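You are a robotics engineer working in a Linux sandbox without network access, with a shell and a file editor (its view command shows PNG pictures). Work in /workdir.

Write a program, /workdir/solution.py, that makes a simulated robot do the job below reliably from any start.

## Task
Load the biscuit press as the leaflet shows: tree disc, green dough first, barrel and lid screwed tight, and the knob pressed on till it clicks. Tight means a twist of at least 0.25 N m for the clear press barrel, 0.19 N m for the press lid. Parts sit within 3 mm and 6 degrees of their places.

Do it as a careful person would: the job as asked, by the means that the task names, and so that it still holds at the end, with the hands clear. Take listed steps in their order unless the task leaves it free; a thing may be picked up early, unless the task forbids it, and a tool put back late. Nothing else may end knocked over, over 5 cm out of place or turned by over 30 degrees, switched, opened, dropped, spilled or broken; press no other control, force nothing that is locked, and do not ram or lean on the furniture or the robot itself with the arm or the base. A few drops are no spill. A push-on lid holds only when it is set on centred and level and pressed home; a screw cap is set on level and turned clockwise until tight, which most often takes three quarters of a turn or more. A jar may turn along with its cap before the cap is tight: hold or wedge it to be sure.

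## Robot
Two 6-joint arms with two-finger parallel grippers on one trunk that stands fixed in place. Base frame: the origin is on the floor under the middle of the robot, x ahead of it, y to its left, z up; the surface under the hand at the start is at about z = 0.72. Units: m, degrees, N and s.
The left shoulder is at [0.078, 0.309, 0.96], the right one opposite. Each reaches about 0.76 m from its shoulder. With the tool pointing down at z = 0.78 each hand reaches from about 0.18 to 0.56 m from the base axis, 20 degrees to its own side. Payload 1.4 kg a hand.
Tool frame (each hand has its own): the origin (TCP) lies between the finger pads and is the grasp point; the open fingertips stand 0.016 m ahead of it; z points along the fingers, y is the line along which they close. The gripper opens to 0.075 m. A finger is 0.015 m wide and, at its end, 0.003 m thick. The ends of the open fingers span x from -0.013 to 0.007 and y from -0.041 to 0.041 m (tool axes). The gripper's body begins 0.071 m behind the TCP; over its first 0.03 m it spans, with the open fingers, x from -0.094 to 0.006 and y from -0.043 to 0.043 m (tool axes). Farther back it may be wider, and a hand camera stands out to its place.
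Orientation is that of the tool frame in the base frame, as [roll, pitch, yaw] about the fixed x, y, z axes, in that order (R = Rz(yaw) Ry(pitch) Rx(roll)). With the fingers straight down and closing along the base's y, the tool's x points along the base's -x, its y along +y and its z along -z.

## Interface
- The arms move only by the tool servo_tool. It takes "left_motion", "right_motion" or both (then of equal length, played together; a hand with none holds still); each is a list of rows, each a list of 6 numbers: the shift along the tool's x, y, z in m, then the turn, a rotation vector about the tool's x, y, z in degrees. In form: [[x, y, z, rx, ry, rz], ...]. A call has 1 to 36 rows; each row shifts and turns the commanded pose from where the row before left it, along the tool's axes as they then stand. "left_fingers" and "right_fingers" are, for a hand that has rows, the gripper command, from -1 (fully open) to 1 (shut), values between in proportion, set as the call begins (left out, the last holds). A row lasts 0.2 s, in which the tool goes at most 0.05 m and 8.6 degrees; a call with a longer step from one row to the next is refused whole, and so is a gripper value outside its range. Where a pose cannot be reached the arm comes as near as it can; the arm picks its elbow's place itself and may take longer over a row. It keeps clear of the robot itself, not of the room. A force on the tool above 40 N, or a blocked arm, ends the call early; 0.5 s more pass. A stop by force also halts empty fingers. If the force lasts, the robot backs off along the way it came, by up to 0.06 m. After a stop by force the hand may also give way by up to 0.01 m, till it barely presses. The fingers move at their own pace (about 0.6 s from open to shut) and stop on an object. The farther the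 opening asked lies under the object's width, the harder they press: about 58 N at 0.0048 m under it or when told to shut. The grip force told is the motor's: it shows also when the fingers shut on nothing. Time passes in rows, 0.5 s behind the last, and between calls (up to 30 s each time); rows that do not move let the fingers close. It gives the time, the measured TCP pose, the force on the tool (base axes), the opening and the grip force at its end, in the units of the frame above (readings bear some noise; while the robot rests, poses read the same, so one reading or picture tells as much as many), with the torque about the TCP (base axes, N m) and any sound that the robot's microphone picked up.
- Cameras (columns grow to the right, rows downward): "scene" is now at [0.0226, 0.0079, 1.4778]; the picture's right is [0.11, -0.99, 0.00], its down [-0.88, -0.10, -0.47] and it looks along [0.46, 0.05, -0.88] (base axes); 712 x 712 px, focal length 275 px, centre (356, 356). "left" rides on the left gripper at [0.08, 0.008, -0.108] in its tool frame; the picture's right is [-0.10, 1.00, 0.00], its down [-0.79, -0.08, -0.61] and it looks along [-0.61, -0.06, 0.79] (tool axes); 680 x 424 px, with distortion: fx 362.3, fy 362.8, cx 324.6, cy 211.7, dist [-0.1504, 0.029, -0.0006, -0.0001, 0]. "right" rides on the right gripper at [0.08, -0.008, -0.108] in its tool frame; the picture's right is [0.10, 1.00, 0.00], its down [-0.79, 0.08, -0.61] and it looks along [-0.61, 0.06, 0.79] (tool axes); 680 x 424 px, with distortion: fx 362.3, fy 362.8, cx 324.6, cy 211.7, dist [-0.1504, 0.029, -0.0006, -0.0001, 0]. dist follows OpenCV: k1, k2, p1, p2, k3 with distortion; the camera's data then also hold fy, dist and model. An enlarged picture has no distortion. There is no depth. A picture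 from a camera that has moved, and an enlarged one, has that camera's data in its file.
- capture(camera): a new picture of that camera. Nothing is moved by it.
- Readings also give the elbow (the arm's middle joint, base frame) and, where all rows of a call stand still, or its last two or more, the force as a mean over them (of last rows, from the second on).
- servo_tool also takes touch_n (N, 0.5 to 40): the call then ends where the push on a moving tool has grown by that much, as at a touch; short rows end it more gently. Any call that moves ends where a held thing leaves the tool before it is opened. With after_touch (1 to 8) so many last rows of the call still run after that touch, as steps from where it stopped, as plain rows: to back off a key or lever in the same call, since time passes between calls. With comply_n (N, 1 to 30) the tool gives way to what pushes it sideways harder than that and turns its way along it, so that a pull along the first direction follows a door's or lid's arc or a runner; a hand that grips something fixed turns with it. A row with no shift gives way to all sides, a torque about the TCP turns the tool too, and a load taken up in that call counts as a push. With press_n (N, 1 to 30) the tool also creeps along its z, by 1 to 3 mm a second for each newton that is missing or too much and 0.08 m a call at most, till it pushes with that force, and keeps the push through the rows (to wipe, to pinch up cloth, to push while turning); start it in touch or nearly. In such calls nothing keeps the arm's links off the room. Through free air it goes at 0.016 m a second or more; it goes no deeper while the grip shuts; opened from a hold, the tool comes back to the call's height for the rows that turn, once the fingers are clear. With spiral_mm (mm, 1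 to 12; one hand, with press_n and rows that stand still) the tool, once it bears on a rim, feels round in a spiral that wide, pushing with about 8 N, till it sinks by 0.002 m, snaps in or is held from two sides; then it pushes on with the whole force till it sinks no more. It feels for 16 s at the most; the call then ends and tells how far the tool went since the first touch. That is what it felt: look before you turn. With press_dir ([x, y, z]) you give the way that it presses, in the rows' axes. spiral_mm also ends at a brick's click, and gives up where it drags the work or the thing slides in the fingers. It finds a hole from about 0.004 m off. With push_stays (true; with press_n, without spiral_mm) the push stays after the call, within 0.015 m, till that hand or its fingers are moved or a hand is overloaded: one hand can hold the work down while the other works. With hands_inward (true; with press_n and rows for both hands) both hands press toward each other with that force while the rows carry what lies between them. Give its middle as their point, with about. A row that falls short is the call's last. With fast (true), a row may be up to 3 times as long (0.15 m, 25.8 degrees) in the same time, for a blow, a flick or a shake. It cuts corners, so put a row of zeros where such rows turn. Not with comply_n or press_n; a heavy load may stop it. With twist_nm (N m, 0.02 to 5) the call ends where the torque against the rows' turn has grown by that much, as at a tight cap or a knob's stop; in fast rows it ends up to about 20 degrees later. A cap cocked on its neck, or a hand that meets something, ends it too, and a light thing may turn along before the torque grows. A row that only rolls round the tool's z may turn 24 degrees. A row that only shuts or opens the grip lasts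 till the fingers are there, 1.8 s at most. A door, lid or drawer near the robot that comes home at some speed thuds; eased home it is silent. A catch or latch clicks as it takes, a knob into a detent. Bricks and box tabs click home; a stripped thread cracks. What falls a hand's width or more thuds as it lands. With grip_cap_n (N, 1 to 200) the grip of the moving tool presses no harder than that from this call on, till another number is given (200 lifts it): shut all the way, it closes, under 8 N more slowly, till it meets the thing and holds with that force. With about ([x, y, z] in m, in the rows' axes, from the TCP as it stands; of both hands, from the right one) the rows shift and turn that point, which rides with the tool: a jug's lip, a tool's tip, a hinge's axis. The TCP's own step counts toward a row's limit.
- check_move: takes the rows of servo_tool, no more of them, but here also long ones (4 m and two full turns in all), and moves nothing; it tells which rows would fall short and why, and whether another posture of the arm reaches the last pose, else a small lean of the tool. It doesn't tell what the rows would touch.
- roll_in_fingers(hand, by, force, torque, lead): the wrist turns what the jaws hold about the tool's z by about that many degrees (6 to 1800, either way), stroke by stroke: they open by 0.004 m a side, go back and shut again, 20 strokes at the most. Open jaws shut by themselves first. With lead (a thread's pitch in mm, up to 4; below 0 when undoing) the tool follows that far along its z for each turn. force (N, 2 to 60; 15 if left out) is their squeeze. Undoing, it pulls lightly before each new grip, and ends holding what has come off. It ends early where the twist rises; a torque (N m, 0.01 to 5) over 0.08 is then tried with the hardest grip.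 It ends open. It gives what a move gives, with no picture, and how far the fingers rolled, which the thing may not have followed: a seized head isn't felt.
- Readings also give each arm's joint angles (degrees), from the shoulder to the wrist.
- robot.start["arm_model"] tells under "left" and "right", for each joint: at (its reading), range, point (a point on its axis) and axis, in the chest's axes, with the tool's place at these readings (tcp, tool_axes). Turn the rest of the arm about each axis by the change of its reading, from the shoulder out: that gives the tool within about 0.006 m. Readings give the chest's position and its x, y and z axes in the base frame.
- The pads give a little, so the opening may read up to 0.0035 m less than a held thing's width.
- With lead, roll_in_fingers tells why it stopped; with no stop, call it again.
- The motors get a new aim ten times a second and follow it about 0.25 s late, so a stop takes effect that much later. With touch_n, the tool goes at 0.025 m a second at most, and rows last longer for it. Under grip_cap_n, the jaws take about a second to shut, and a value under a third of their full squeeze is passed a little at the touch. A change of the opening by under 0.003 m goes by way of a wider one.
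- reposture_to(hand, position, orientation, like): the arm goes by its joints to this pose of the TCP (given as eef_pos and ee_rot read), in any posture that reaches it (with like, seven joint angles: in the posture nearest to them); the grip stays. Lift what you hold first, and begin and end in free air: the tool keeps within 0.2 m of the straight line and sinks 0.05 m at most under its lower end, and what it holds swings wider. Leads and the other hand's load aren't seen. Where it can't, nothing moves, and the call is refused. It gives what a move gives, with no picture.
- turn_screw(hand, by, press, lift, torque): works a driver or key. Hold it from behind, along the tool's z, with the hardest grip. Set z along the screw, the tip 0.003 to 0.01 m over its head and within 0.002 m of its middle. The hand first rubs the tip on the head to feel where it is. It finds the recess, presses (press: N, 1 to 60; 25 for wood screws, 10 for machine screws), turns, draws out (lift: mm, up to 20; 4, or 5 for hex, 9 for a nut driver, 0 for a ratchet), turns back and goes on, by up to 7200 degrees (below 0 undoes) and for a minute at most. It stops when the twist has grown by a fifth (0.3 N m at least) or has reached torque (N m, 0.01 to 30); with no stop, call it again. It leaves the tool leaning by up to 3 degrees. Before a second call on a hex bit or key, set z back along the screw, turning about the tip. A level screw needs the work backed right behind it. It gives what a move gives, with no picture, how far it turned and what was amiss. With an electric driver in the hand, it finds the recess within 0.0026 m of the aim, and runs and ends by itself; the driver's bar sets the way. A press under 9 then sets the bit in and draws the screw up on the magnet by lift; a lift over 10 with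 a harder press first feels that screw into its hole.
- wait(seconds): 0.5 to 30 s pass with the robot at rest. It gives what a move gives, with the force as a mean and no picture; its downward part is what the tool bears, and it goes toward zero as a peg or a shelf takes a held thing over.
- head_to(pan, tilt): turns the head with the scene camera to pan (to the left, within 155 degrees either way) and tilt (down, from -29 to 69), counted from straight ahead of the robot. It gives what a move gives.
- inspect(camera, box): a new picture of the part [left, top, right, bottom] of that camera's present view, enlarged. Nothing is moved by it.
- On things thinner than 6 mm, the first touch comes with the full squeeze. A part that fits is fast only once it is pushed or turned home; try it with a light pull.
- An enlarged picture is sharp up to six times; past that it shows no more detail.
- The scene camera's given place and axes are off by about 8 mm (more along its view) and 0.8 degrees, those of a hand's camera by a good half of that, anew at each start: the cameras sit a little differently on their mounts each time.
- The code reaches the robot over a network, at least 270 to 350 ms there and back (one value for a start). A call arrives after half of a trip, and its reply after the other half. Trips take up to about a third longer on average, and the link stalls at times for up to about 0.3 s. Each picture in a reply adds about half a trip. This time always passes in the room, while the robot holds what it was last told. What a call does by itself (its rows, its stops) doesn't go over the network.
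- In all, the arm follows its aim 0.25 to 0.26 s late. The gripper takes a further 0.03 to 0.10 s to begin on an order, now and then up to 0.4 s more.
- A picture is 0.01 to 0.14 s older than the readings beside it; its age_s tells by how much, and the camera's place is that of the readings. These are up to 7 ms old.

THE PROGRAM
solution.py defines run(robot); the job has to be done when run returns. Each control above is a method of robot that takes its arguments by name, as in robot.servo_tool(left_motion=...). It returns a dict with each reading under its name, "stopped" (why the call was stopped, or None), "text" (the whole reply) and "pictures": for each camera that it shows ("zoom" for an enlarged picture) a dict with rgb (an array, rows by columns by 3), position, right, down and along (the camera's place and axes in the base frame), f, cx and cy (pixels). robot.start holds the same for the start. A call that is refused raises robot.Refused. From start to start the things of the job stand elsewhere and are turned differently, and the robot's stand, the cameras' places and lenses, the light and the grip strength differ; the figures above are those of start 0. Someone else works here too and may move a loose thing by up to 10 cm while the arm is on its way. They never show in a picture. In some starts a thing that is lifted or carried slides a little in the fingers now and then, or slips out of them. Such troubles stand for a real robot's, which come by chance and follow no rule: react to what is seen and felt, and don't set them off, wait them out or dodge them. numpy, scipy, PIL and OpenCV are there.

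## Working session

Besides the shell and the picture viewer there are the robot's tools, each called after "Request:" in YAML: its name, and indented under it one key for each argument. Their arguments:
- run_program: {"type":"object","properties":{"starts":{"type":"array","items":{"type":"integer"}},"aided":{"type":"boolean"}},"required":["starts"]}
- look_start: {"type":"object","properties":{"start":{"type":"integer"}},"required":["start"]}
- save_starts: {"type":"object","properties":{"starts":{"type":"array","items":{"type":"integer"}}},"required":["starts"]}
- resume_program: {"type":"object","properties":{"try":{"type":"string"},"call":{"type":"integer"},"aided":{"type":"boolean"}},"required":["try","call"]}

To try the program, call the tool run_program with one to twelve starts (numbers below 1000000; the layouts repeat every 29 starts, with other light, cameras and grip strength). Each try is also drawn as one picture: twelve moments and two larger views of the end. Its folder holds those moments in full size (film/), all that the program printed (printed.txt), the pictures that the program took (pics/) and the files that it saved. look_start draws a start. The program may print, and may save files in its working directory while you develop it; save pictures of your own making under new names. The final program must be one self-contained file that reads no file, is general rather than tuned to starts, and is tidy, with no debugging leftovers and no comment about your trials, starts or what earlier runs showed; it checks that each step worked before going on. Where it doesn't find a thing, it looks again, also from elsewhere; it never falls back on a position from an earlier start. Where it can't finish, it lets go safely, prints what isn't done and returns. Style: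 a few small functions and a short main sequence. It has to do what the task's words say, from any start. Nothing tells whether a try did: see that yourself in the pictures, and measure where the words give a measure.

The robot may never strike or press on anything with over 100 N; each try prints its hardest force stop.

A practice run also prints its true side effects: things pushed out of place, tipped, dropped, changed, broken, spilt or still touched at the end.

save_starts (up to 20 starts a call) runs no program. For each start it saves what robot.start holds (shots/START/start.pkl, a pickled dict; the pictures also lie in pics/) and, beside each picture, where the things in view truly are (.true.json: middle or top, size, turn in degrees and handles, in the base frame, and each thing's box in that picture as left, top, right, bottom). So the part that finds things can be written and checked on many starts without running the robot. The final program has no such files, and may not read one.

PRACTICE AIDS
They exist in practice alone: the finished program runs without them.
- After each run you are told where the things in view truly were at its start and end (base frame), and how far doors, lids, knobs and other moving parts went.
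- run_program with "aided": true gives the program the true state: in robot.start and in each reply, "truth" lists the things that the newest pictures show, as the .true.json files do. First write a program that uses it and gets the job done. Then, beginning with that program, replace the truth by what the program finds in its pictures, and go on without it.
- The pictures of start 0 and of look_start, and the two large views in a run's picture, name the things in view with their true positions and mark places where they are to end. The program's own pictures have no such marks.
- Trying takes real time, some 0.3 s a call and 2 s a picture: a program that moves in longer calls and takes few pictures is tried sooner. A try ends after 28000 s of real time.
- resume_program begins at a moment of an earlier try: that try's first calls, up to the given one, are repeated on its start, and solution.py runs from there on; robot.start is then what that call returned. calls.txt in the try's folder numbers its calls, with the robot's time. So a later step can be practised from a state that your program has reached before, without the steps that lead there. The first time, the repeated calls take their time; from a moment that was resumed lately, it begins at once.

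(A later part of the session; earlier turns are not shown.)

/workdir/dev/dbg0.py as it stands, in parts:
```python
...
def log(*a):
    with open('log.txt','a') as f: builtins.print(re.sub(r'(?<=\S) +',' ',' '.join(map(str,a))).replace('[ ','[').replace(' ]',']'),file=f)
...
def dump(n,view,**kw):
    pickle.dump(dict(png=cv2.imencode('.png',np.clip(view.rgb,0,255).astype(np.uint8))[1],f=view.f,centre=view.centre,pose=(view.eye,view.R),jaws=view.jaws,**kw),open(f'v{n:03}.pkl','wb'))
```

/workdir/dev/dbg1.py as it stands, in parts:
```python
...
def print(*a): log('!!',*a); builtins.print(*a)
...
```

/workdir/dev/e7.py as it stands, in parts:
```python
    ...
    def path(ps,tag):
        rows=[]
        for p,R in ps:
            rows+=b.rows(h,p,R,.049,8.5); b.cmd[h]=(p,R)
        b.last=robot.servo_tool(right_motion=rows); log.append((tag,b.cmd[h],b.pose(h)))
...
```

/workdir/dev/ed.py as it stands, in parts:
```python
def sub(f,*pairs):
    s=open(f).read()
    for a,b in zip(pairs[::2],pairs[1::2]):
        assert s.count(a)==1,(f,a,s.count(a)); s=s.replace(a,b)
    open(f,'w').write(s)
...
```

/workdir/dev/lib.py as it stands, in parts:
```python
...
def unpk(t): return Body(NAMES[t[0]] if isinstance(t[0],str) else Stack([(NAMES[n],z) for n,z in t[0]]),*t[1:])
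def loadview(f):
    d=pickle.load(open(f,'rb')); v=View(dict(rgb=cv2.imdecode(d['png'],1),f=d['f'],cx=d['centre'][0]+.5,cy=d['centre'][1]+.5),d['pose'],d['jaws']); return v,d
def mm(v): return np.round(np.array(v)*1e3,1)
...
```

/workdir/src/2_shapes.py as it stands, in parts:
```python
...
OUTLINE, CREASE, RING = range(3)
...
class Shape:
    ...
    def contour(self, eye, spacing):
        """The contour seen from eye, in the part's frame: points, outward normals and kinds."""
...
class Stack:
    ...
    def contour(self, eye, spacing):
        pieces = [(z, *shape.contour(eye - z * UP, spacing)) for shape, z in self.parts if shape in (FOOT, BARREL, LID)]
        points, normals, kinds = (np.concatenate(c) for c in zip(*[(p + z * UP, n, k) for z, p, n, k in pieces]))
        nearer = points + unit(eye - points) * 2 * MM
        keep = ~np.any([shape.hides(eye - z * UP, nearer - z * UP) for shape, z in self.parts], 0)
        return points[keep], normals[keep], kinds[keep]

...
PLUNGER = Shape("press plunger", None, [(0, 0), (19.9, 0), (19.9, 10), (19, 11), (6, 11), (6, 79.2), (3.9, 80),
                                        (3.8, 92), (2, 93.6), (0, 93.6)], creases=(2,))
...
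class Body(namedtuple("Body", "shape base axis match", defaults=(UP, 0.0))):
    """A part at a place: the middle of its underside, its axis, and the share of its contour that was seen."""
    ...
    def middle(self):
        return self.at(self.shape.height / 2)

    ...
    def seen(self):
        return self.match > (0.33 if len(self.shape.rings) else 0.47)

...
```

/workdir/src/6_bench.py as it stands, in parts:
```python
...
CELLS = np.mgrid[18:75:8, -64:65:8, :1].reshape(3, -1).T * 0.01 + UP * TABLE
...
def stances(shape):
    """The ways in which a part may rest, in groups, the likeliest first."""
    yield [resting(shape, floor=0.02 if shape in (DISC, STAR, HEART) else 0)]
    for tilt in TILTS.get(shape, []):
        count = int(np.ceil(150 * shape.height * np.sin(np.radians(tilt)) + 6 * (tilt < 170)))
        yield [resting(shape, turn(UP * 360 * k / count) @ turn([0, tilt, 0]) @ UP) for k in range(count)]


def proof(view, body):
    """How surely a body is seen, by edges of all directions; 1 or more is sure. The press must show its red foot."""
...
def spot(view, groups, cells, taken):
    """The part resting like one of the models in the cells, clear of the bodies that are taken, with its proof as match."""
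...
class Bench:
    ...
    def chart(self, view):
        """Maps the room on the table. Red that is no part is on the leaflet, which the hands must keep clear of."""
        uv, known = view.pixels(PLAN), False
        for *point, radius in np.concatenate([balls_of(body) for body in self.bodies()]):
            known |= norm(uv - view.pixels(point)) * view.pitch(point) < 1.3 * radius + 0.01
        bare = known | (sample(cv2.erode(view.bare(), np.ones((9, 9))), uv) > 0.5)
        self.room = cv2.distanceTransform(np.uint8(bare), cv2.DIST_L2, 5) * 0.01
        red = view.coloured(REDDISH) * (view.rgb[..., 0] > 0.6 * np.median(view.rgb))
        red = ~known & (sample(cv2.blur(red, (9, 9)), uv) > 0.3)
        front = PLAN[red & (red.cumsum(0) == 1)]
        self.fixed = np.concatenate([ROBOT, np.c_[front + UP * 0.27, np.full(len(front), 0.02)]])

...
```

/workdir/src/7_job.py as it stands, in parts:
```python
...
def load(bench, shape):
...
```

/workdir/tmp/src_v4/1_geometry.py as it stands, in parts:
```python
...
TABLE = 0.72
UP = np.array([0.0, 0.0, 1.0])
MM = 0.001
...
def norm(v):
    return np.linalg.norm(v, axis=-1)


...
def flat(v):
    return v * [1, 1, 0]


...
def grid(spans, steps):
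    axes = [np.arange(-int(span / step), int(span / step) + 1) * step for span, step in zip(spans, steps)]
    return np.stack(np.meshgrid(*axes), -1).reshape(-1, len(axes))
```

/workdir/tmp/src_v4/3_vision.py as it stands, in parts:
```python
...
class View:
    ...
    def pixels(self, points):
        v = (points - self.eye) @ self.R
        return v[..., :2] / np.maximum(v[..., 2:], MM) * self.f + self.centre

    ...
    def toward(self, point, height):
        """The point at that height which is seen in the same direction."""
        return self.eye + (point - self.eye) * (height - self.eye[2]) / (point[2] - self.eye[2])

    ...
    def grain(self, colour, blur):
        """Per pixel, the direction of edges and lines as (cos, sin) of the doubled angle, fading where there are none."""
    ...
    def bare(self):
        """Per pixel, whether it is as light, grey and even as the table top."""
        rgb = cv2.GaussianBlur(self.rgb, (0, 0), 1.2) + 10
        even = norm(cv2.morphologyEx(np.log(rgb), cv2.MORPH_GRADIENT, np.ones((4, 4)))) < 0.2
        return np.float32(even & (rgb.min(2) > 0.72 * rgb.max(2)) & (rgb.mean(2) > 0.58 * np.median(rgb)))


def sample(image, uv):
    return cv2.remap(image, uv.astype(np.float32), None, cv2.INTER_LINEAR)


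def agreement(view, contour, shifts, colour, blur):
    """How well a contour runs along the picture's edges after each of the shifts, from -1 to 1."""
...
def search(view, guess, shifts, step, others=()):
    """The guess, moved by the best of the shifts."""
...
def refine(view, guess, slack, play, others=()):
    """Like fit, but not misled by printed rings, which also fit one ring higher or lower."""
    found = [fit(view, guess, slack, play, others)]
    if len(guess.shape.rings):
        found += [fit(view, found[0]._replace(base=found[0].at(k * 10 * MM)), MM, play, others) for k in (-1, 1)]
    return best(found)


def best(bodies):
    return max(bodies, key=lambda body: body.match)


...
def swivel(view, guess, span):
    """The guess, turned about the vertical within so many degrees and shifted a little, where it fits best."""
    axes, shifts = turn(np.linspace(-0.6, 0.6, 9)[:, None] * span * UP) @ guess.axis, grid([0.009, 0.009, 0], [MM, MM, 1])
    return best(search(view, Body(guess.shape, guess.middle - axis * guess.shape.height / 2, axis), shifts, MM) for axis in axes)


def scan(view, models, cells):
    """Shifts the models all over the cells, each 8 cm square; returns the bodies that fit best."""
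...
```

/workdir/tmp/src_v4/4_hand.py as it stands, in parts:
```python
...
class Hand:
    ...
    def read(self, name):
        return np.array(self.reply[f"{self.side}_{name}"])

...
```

View /workdir/tmp/m2.png

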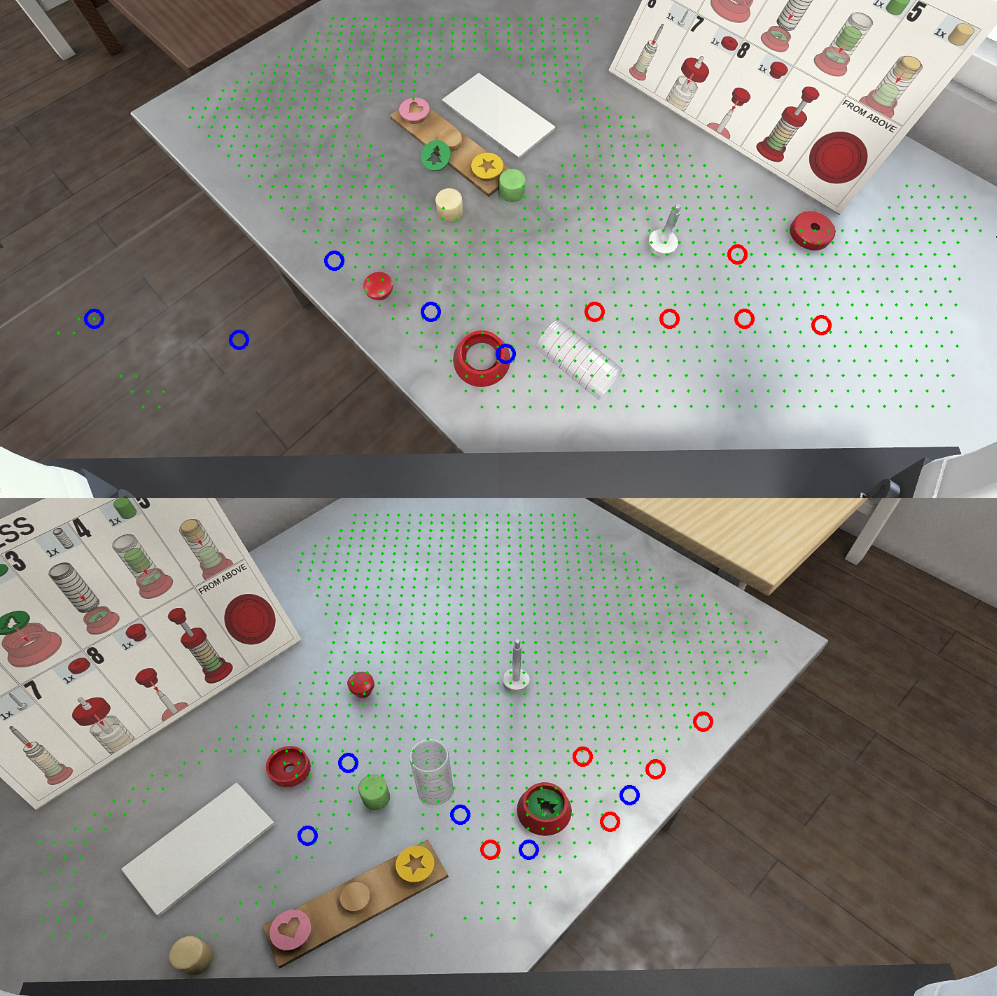

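View /workdir/tmp/m.png

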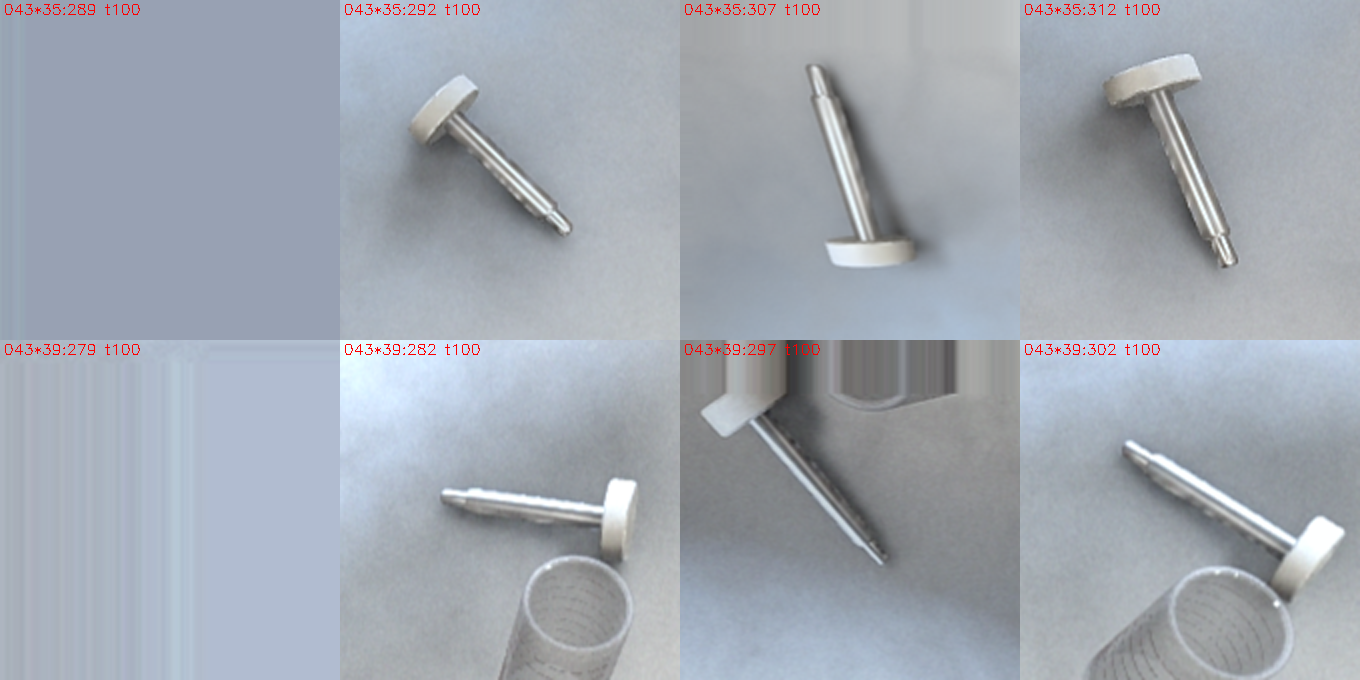

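```bash
cd /workdir; python3 - <<'E'
exec(open('dev/ed.py').read())
sub('src/3_vision.py','''        """Per pixel, whether it is as light, grey and even as the table top."""''','''        """Per pixel, whether it is on the bare table top: the largest patch that is light, grey and even."""''',
'''        return np.float32(even & (rgb.min(2) > 0.72 * rgb.max(2)) & (rgb.mean(2) > 0.58 * np.median(rgb)))
''','''        grey = np.uint8(even & (rgb.min(2) > 0.72 * rgb.max(2)) & (rgb.mean(2) > 0.58 * np.median(rgb)))
        patches = cv2.connectedComponents(cv2.erode(grey, np.ones((9, 9))))[1]
        return np.float32(patches == 1 + np.bincount(patches.ravel(), minlength=2)[1:].argmax())
''')
sub('src/6_bench.py','sample(cv2.erode(view.bare(), np.ones((9, 9))), uv)','sample(view.bare(), uv)')
E
cat > dev/t27.py <<'E'
# lying plunger views
exec(open('/workdir/dev/lib.py').read())
import re
def cases(name,runs,cond):
    for d in runs:
        L=open(d+'/log.txt').read(); seen=set()
        for m in re.finditer(r'(survey|view\d)@(\d+)',L):
            f=f'{d}/v{int(m[2]):03}.pkl'; t=re.findall(r'\|'+name+r' (\[.*?\]) y(\S+) t(\d+)',L[:m.start()])
            if t and cond(int(t[-1][2])) and (t[-1],m[1]) not in seen and os.path.exists(f):
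                seen.add((t[-1],m[1])); v,_=loadview(f); c=np.array(eval(t[-1][0]))/1e3; u=v.pixels(c)
                if (u>55).all() and (u<v.size-55).all(): yield f,v,c,float(t[-1][1]),int(t[-1][2])
if __name__=='__main__':
  for f,v,c,y,t in cases('plunger',sorted(glob.glob('runs/04[3]*')+glob.glob('runs/03[5-9]*')),lambda t:80<t<110):
    models=list(stances(PLUNGER))[1]; cell=flat(c)+UP*TABLE
    rough=best(search(v,m._replace(base=m.base+cell),grid([.04,.04,0],[.002,.002,1]),1.5*MM) for m in models)
    busy=sample(v.busy(None),v.pixels(rough.middle)[None,None])[0,0]
    sw=swivel(v,rough,360/len(models)); fb=refine(v,sw,2*MM,(.015,25)); b=spot(v,[models],[cell],[])
    print(f[5:],len(models),f'busy{busy:.0f} rough {rough.match:.2f} {mm(rough.middle-c)} sw {sw.match:.2f} fit {fb.match:.2f} pr {proof(v,fb):.2f} {mm(fb.middle-c)} spot {b.match:.2f}')
E
python3 dev/t27.py
```

```text
035_start7/v360.pkl 20 busy1 rough 0.48 [ -2.  -12.    1.2] sw 0.71 fit 0.62 pr 1.03 [  0.5 -18.9  -5.9] spot 1.03
036_start1/v234.pkl 20 busy1 rough 0.73 [-6.   8.   1.2] sw 0.81 fit 0.86 pr 1.34 [  2.1   7.5 -10.6] spot 1.34
036_start1/v286.pkl 20 busy1 rough 0.68 [-6.   8.   1.2] sw 0.76 fit 0.90 pr 1.34 [ 1.8  7.  -8.8] spot 1.34
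036_start11/v165.pkl 20 busy1 rough 0.43 [10.   4.   1.2] sw 0.66 fit 0.91 pr 1.21 [1.  4.6 8.6] spot 1.21
036_start2/v061.pkl 20 busy1 rough 0.61 [ 4.  12.   1.2] sw 0.66 fit 0.52 pr 0.84 [  9.6   9.3 -13.2] spot 0.84
036_start2/v064.pkl 20 busy1 rough 0.56 [ 6.  10.   1.2] sw 0.62 fit 0.48 pr 0.79 [11.3  7.4 -9.5] spot 0.79
036_start2/v064.pkl 20 busy1 rough 0.56 [ 6.  10.   1.2] sw 0.62 fit 0.48 pr 0.79 [11.3  7.4 -9.5] spot 0.79
036_start3/v258.pkl 20 busy1 rough 0.78 [ 2.  -2.   1.2] sw 0.85 fit 0.98 pr 1.50 [ 10.8   3.7 -16.7] spot 1.50
036_start5/v214.pkl 20 busy1 rough 0.44 [-6.   2.   1.2] sw 0.60 fit 0.90 pr 1.05 [ 0.5 -2.8 -8.8] spot 1.05
036_start8/v192.pkl 20 busy1 rough 0.53 [-30.   -2.    1.2] sw 0.71 fit 0.94 pr 1.24 [-20.   -9.4  -1.5] spot 1.24
038_start1/v261.pkl 20 busy1 rough 0.68 [-4.   6.   1.2] sw 0.75 fit 0.91 pr 1.36 [ 0.2  6.4 -6. ] spot 1.36
038_start1/v286.pkl 20 busy1 rough 0.61 [2.  6.  1.2] sw 0.74 fit 0.87 pr 1.26 [ 0.8  6.8 -6.4] spot 1.26
038_start1/v311.pkl 20 busy1 rough 0.65 [-8.   6.   1.2] sw 0.82 fit 0.87 pr 1.31 [-1.6  6.3 -3.4] spot 1.31
038_start1/v336.pkl 20 busy1 rough 0.59 [-8.   2.   1.2] sw 0.73 fit 0.78 pr 1.14 [ 0.4  7.1 -5.7] spot 1.15
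038_start1/v362.pkl 20 busy1 rough 0.71 [-4.   6.   1.2] sw 0.77 fit 0.92 pr 1.32 [ 0.1  6.5 -5.5] spot 1.32
038_start1/v387.pkl 20 busy1 rough 0.59 [-8.   6.   1.2] sw 0.80 fit 0.89 pr 1.34 [  1.8   7.4 -11.2] spot 1.34
038_start1/v414.pkl 20 busy1 rough 0.65 [-6.   6.   1.2] sw 0.75 fit 0.80 pr 1.18 [-1.   6.1 -3.5] spot 1.18
038_start1/v443.pkl 20 busy1 rough 0.59 [0.  4.  1.2] sw 0.75 fit 0.82 pr 1.27 [-1.8  5.  -1.9] spot 1.27
038_start1/v468.pkl 20 busy1 rough 0.56 [2.  4.  1.2] sw 0.73 fit 0.77 pr 1.20 [ 0.9  6.6 -7.6] spot 1.20
039_start1/v038.pkl 20 busy1 rough 0.44 [-10.    0.    1.2] sw 0.54 fit 0.60 pr 0.78 [-0.9  4.7 -8.9] spot 0.78
039_start1/v041.pkl 20 busy1 rough 0.46 [2.  8.  1.2] sw 0.65 fit 0.73 pr 0.89 [  7.4   8.5 -14.5] spot 0.90
039_start1/v046.pkl 20 busy1 rough 0.46 [-6.   4.   1.2] sw 0.59 fit 0.71 pr 0.81 [  7.8   9.  -22.5] spot 0.81
039_start1/v046.pkl 20 busy1 rough 0.46 [-6.   4.   1.2] sw 0.59 fit 0.71 pr 0.81 [  7.8   9.  -22.5] spot 0.81
043_start35/v262.pkl 20 busy1 rough 0.43 [2.  6.  1.2] sw 0.61 fit 0.57 pr 0.90 [ 1.8  2.8 -2.7] spot 0.90
043_start35/v292.pkl 20 busy1 rough 0.49 [4.  0.  1.2] sw 0.58 fit 0.75 pr 0.85 [ 6.1  0.3 -4.1] spot 0.85
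043_start35/v307.pkl 20 busy1 rough 0.47 [0.  0.  1.2] sw 0.52 fit 0.70 pr 0.78 [-0.2  0.4  2.7] spot 0.78
043_start35/v312.pkl 20 busy1 rough 0.50 [2.  0.  1.2] sw 0.63 fit 0.79 pr 0.84 [0.1 1.5 1.7] spot 0.84
043_start35/v312.pkl 20 busy1 rough 0.50 [2.  0.  1.2] sw 0.63 fit 0.79 pr 0.84 [0.1 1.5 1.7] spot 0.84
043_start36/v335.pkl 20 busy1 rough 0.42 [ 0.  16.   1.2] sw 0.64 fit 0.67 pr 0.95 [  3.9   9.5 -10.5] spot 0.97
043_start36/v354.pkl 20 busy1 rough 0.47 [ 0.  16.   1.2] sw 0.60 fit 0.65 pr 0.92 [  8.4   9.  -19.2] spot 0.92
043_start36/v392.pkl 20 busy1 rough 0.47 [-8.  14.   1.2] sw 0.69 fit 0.77 pr 1.12 [  5.3   8.6 -17.8] spot 1.12
043_start39/v252.pkl 20 busy1 rough 0.52 [  2.  -12.    1.2] sw 0.57 fit 0.86 pr 1.03 [  4.2 -16.   -5.7] spot 1.03
043_start39/v282.pkl 20 busy1 rough 0.44 [ -2.  -12.    1.2] sw 0.64 fit 0.69 pr 0.88 [  0.7 -16.4 -13.3] spot 0.88
043_start39/v292.pkl 20 busy1 rough 0.41 [ 10.  -16.    1.2] sw 0.43 fit 0.45 pr 0.49 [  5.6 -12.1   2.1] spot 0.67
043_start39/v297.pkl 20 busy1 rough 0.52 [ -8.  -16.    1.2] sw 0.69 fit 0.59 pr 0.79 [-12.3 -12.    1.7] spot 0.79
043_start39/v302.pkl 20 busy1 rough 0.39 [  6.  -12.    1.2] sw 0.61 fit 0.69 pr 0.78 [  4.  -14.   -3.1] spot 0.78
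043_start39/v302.pkl 20 busy1 rough 0.39 [  6.  -12.    1.2] sw 0.61 fit 0.69 pr 0.78 [  4.  -14.   -3.1] spot 0.78
043_start41/v356.pkl 20 busy1 rough 0.57 [-10.   -8.    1.2] sw 0.83 fit 0.78 pr 1.32 [ -0.3  -0.7 -13. ] spot 1.32
043_start41/v381.pkl 20 busy1 rough 0.65 [-4.  -2.   1.2] sw 0.82 fit 0.77 pr 1.27 [ -0.9  -1.1 -11. ] spot 1.27
043_start44/v576.pkl 20 busy1 rough 0.49 [-6.  10.   1.2] sw 0.68 fit 0.70 pr 1.02 [-12.6  13.2   6.8] spot 1.06
043_start44/v609.pkl 20 busy1 rough 0.46 [-8.  -0.   1.2] sw 0.66 fit 0.68 pr 0.90 [ -4.   -4.  -11.1] spot 0.90
043_start44/v612.pkl 20 busy1 rough 0.45 [-4.  20.   1.2] sw 0.63 fit 0.64 pr 0.79 [-2.7 17.5 -6.7] spot 0.79
043_start44/v617.pkl 20 busy1 rough 0.47 [-8.  10.   1.2] sw 0.63 fit 0.68 pr 0.91 [-6.4  7.3 -9.1] spot 0.91
043_start44/v617.pkl 20 busy1 rough 0.47 [-8.  10.   1.2] sw 0.63 fit 0.68 pr 0.91 [-6.4  7.3 -9.1] spot 0.91
043_start44/v642.pkl 20 busy1 rough 0.45 [-8.   0.   1.2] sw 0.65 fit 0.64 pr 0.89 [-9.  -2.5 -3.7] spot 0.89
043_start44/v645.pkl 20 busy1 rough 0.46 [-4.  20.   1.2] sw 0.60 fit 0.66 pr 0.74 [-5.2 18.  -4. ] spot 0.75
043_start44/v650.pkl 20 busy1 rough 0.45 [-10.   10.    1.2] sw 0.59 fit 0.68 pr 0.92 [-13.9  10.1   6.1] spot 0.92
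043_start44/v650.pkl 20 busy1 rough 0.45 [-10.   10.    1.2] sw 0.59 fit 0.68 pr 0.92 [-13.9  10.1   6.1] spot 0.92
043_start46/v201.pkl 20 busy1 rough 0.51 [-10.   -4.    1.2] sw 0.63 fit 0.81 pr 1.11 [  4.5  -7.4 -12.1] spot 1.11
043_start46/v259.pkl 20 busy1 rough 0.39 [ 2.  -2.   1.2] sw 0.51 fit 0.81 pr 1.01 [ 0.5 -6.3 -9.7] spot 1.01
```

```bash
cd /workdir; cat > dev/t28.py <<'E'
exec(open('/workdir/dev/t27.py').read().split("if __name")[0])
out=[]; done=set()
for i,(f,v,c,y,t) in enumerate(cases('plunger',sorted(glob.glob('runs/04[3]*')+glob.glob('runs/03[5679]*')),lambda t:80<t<110)):
    if f in done: continue
    done.add(f)
    if len(done)%2!=int(sys.argv[1]): continue
    models=list(stances(PLUNGER))[1]; t0=time.time()
    for b in scan(v,models,CELLS)+scan(v,models,flat(c)+UP*TABLE+grid([.08,.08,0],[.08,.08,1])+[.02,.01,0]):
        mid=v.toward(b.middle,TABLE+models[0].middle[2])
        if norm(mid-b.middle)<.05: out.append((f,tuple(b[1:]),norm(mid-c)))
    print(f,round(time.time()-t0),end='; ')
pickle.dump(out,open(f'tmp/pl{sys.argv[1]}.pkl','wb'))
E
(python3 dev/t28.py 0 & python3 dev/t28.py 1; wait) | tail -c 300
```

```text
runs/043_start36/v335.pkl 19; runs/043_start36/v392.pkl 21; runs/043_start39/v282.pkl 16; runs/043_start39/v297.pkl 22; runs/043_start41/v356.pkl 20; runs/043_start44/v576.pkl 25; runs/043_start44/v612.pkl 20; runs/043_start44/v642.pkl 16; runs/043_start44/v650.pkl 23; runs/043_start46/v259.pkl 23; 
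```

```bash
cd /workdir; cat > dev/t29.py <<'E'
exec(open('/workdir/dev/lib.py').read())
o=pickle.load(open('tmp/pl0.pkl','rb'))+pickle.load(open('tmp/pl1.pkl','rb')); V={}; X=[];Y=[];F=[]
Z=np.zeros((1,3))
for f,b,e in o:
    if f not in V: V={f:loadview(f)[0]}
    v=V[f]; b=Body(PLUNGER,*b); P,N,K=c=b.contour(v.eye,1.5*MM); out=K==OUTLINE
    head=(P-b.base)@b.axis<.0115
    S=lambda im,p:sample(im,v.pixels(p)[None])[0]
    inner=S(v.rgb,(P-N*.002)[out]); outer=S(v.rgb,(P+N*.003)[out]); hi=head[out]
    sat=np.mean(1-inner.min(1)/(inner.max(1)+1))
    bright=np.log(inner[hi].mean()/outer[hi].mean()); absb=np.log(inner[hi].mean()/np.median(v.rgb[::9,::9]))
    calm=S(norm(v.grain(None,.5)),(P+N*.008)[out]).mean()
    a=lambda k,bl:agreement(v,[x[k] for x in c],Z,None,bl)[0]
    X.append([proof(v,b),b.match,a(head,.5),a(~head,.5),a(head,1.),a(~head,1.),sat,bright,absb,calm]); Y.append(e); F.append(f)
X=np.array(X);Y=np.array(Y);F=np.array(F)
T=np.array([max(np.where((F==f)&(Y<.028))[0],key=lambda i:X[i,0]) for f in set(F) if ((F==f)&(Y<.028)).any()]); N_=np.where(Y>.05)[0]
for i,n in enumerate('proof match head shaft head1 shaft1 sat bright absb calm'.split()):
    hard=N_[X[N_,0]>.65]; print(n,np.percentile(X[T,i],[0,10,50,90,100]).round(2),np.percentile(X[hard,i],[0,10,50,90,100]).round(2),len(hard))
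pickle.dump((X,Y,F,T,N_,o),open('tmp/plx.pkl','wb'))
E
python3 dev/t29.py
```

```text
proof [0.5  0.78 0.91 1.3  1.5 ] [0.65 0.68 0.8  0.9  0.97] 252
match [0.42 0.58 0.7  0.91 0.98] [0.3  0.37 0.44 0.56 0.65] 252
head [0.4  0.44 0.53 0.87 0.95] [0.12 0.43 0.74 0.87 0.9 ] 252
shaft [0.35 0.59 0.68 0.76 0.78] [-0.32 -0.2  -0.04  0.43  0.88] 252
head1 [0.37 0.4  0.48 0.82 0.91] [0.11 0.41 0.73 0.84 0.89] 252
shaft1 [0.33 0.57 0.66 0.73 0.74] [-0.31 -0.2  -0.05  0.42  0.88] 252
sat [0.02 0.04 0.05 0.08 0.25] [0.03 0.11 0.29 0.35 0.62] 252
bright [-0.22 -0.11  0.12  0.39  0.53] [-0.74 -0.49 -0.15  0.24  0.43] 252
absb [-0.9   0.03  0.18  0.33  0.39] [-1.3  -0.72 -0.28  0.15  0.47] 252
calm [0.2  0.37 0.42 0.55 0.6 ] [0.18 0.23 0.38 0.57 0.75] 252/workdir/dev/t29.py:11: RuntimeWarning: invalid value encountered in scalar divide
  bright=np.log(inner[hi].mean()/outer[hi].mean()); absb=np.log(inner[hi].mean()/np.median(v.rgb[::9,::9]))
/workdir/dev/t29.py:11: RuntimeWarning: divide by zero encountered in log
  bright=np.log(inner[hi].mean()/outer[hi].mean()); absb=np.log(inner[hi].mean()/np.median(v.rgb[::9,::9]))
```

```bash
cd /workdir; cat > dev/t30.py <<'E'
exec(open('/workdir/dev/lib.py').read())
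o=[]
for d in sorted(glob.glob('runs/03[45]*')+glob.glob('runs/04[23]*'))[int(sys.argv[1])::2]:
    f=sorted(glob.glob(d+'/v0*.pkl'))[0]; v,r=loadview(f); t=[unpk(x['found']) for x in r['rec'] if x['found'][0]=='plunger']
    if not t: print('none',f); continue
    for b in scan(v,next(stances(PLUNGER)),CELLS):
        mid=v.toward(b.middle,TABLE+.047)
        if norm(mid-b.middle)<.05: o.append((f,tuple(b[1:]),norm(mid-t[0].middle)))
pickle.dump(o,open(f'tmp/pu{sys.argv[1]}.pkl','wb'))
E
(python3 dev/t30.py 0 & python3 dev/t30.py 1; wait)
cat > dev/t29.py <<'E'
exec(open('/workdir/dev/lib.py').read())
Z=np.zeros((1,3))
for tag in ('pl','pu'):
  o=pickle.load(open(f'tmp/{tag}0.pkl','rb'))+pickle.load(open(f'tmp/{tag}1.pkl','rb')); V={}; X=[];Y=[];F=[]
  for f,b,e in o:
    if f not in V: V={f:loadview(f)[0]}
    v=V[f]; b=Body(PLUNGER,*b); P,N,K=c=b.contour(v.eye,1.5*MM); out=K==OUTLINE
    head=(P-b.base)@b.axis<.0115
    S=lambda im,p:sample(im,v.pixels(p)[None])[0]
    inner=S(v.rgb,(P-N*.002)[out])
    sat=np.mean(1-inner.min(1)/(inner.max(1)+1))
    a=lambda k,bl=.5:agreement(v,[x[k] for x in c],Z,None,bl)[0]
    pr=proof(v,b); sec=(pr-.54*b.match)/1.08; m=b.match; h,s,al=a(head),a(~head),a(K>=0)
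    X.append([pr,m+min(h,s),m+min(sec,al),m+min(h,s)-sat,m+min(sec,al)-sat,m+(sec+al)/2-sat,m+min(sec,s)]); Y.append(e); F.append(f)
  X=np.array(X);Y=np.array(Y);F=np.array(F)
  for i,n in enumerate('proof m+minhs m+minsecal m+minhs-sat m+minsecal-sat mean-sat m+min(sec,s)'.split()):
    T=np.sort([X[(F==f)&(Y<.028),i].max() for f in set(F) if ((F==f)&(Y<.028)).any()]); Nn=np.sort([X[(F==f)&(Y>.05),i].max() for f in set(F) if ((F==f)&(Y>.05)).any()])
    print(tag,n,len(T),T[:9].round(2),Nn[-7:].round(2))
E
python3 dev/t29.py
```

```text
pl proof 35 [0.5  0.75 0.78 0.78 0.78 0.79 0.79 0.79 0.81] [0.91 0.92 0.92 0.93 0.93 0.93 0.97]
pl m+minhs 35 [0.82 0.96 1.02 1.05 1.07 1.08 1.1  1.11 1.14] [0.97 1.   1.03 1.04 1.05 1.14 1.19]
pl m+minsecal 35 [0.68 0.97 1.02 1.02 1.03 1.04 1.05 1.07 1.08] [1.02 1.03 1.04 1.04 1.05 1.06 1.06]
pl m+minhs-sat 35 [0.74 0.79 0.91 0.99 1.02 1.02 1.05 1.07 1.1 ] [0.81 0.9  0.93 0.93 0.94 1.07 1.09]
pl m+minsecal-sat 35 [0.6  0.78 0.92 0.97 0.98 0.98 1.01 1.04 1.04] [0.87 0.89 0.9  0.91 0.92 0.94 0.98]
pl mean-sat 35 [0.68 0.84 0.98 1.04 1.05 1.06 1.09 1.09 1.12] [0.93 0.94 0.95 0.95 0.95 0.95 1.01]
pl m+min(sec,s) 35 [0.68 0.97 1.02 1.02 1.03 1.04 1.05 1.07 1.08] [0.95 0.97 0.97 0.98 1.   1.02 1.04]
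pu proof 32 [0.91 1.1  1.12 1.15 1.15 1.19 1.2  1.21 1.21] [0.98 0.98 0.98 0.99 1.   1.   1.  ]
pu m+minhs 32 [1.11 1.21 1.21 1.34 1.39 1.43 1.44 1.47 1.48] [0.83 0.85 0.86 0.86 0.87 0.87 0.91]
pu m+minsecal 32 [1.17 1.4  1.42 1.47 1.48 1.49 1.49 1.55 1.55] [0.98 0.99 1.   1.   1.01 1.04 1.05]
pu m+minhs-sat 32 [1.07 1.1  1.11 1.3  1.32 1.37 1.39 1.39 1.4 ] [0.68 0.68 0.68 0.7  0.71 0.73 0.75]
pu m+minsecal-sat 32 [1.07 1.35 1.35 1.37 1.37 1.41 1.42 1.45 1.48] [0.74 0.77 0.79 0.8  0.8  0.81 0.83]
pu mean-sat 32 [1.1  1.38 1.4  1.42 1.42 1.47 1.48 1.5  1.51] [0.81 0.81 0.83 0.84 0.85 0.92 0.93]
pu m+min(sec,s) 32 [1.11 1.17 1.21 1.34 1.39 1.42 1.43 1.47 1.48] [0.83 0.83 0.84 0.85 0.86 0.9  0.9 ]
```

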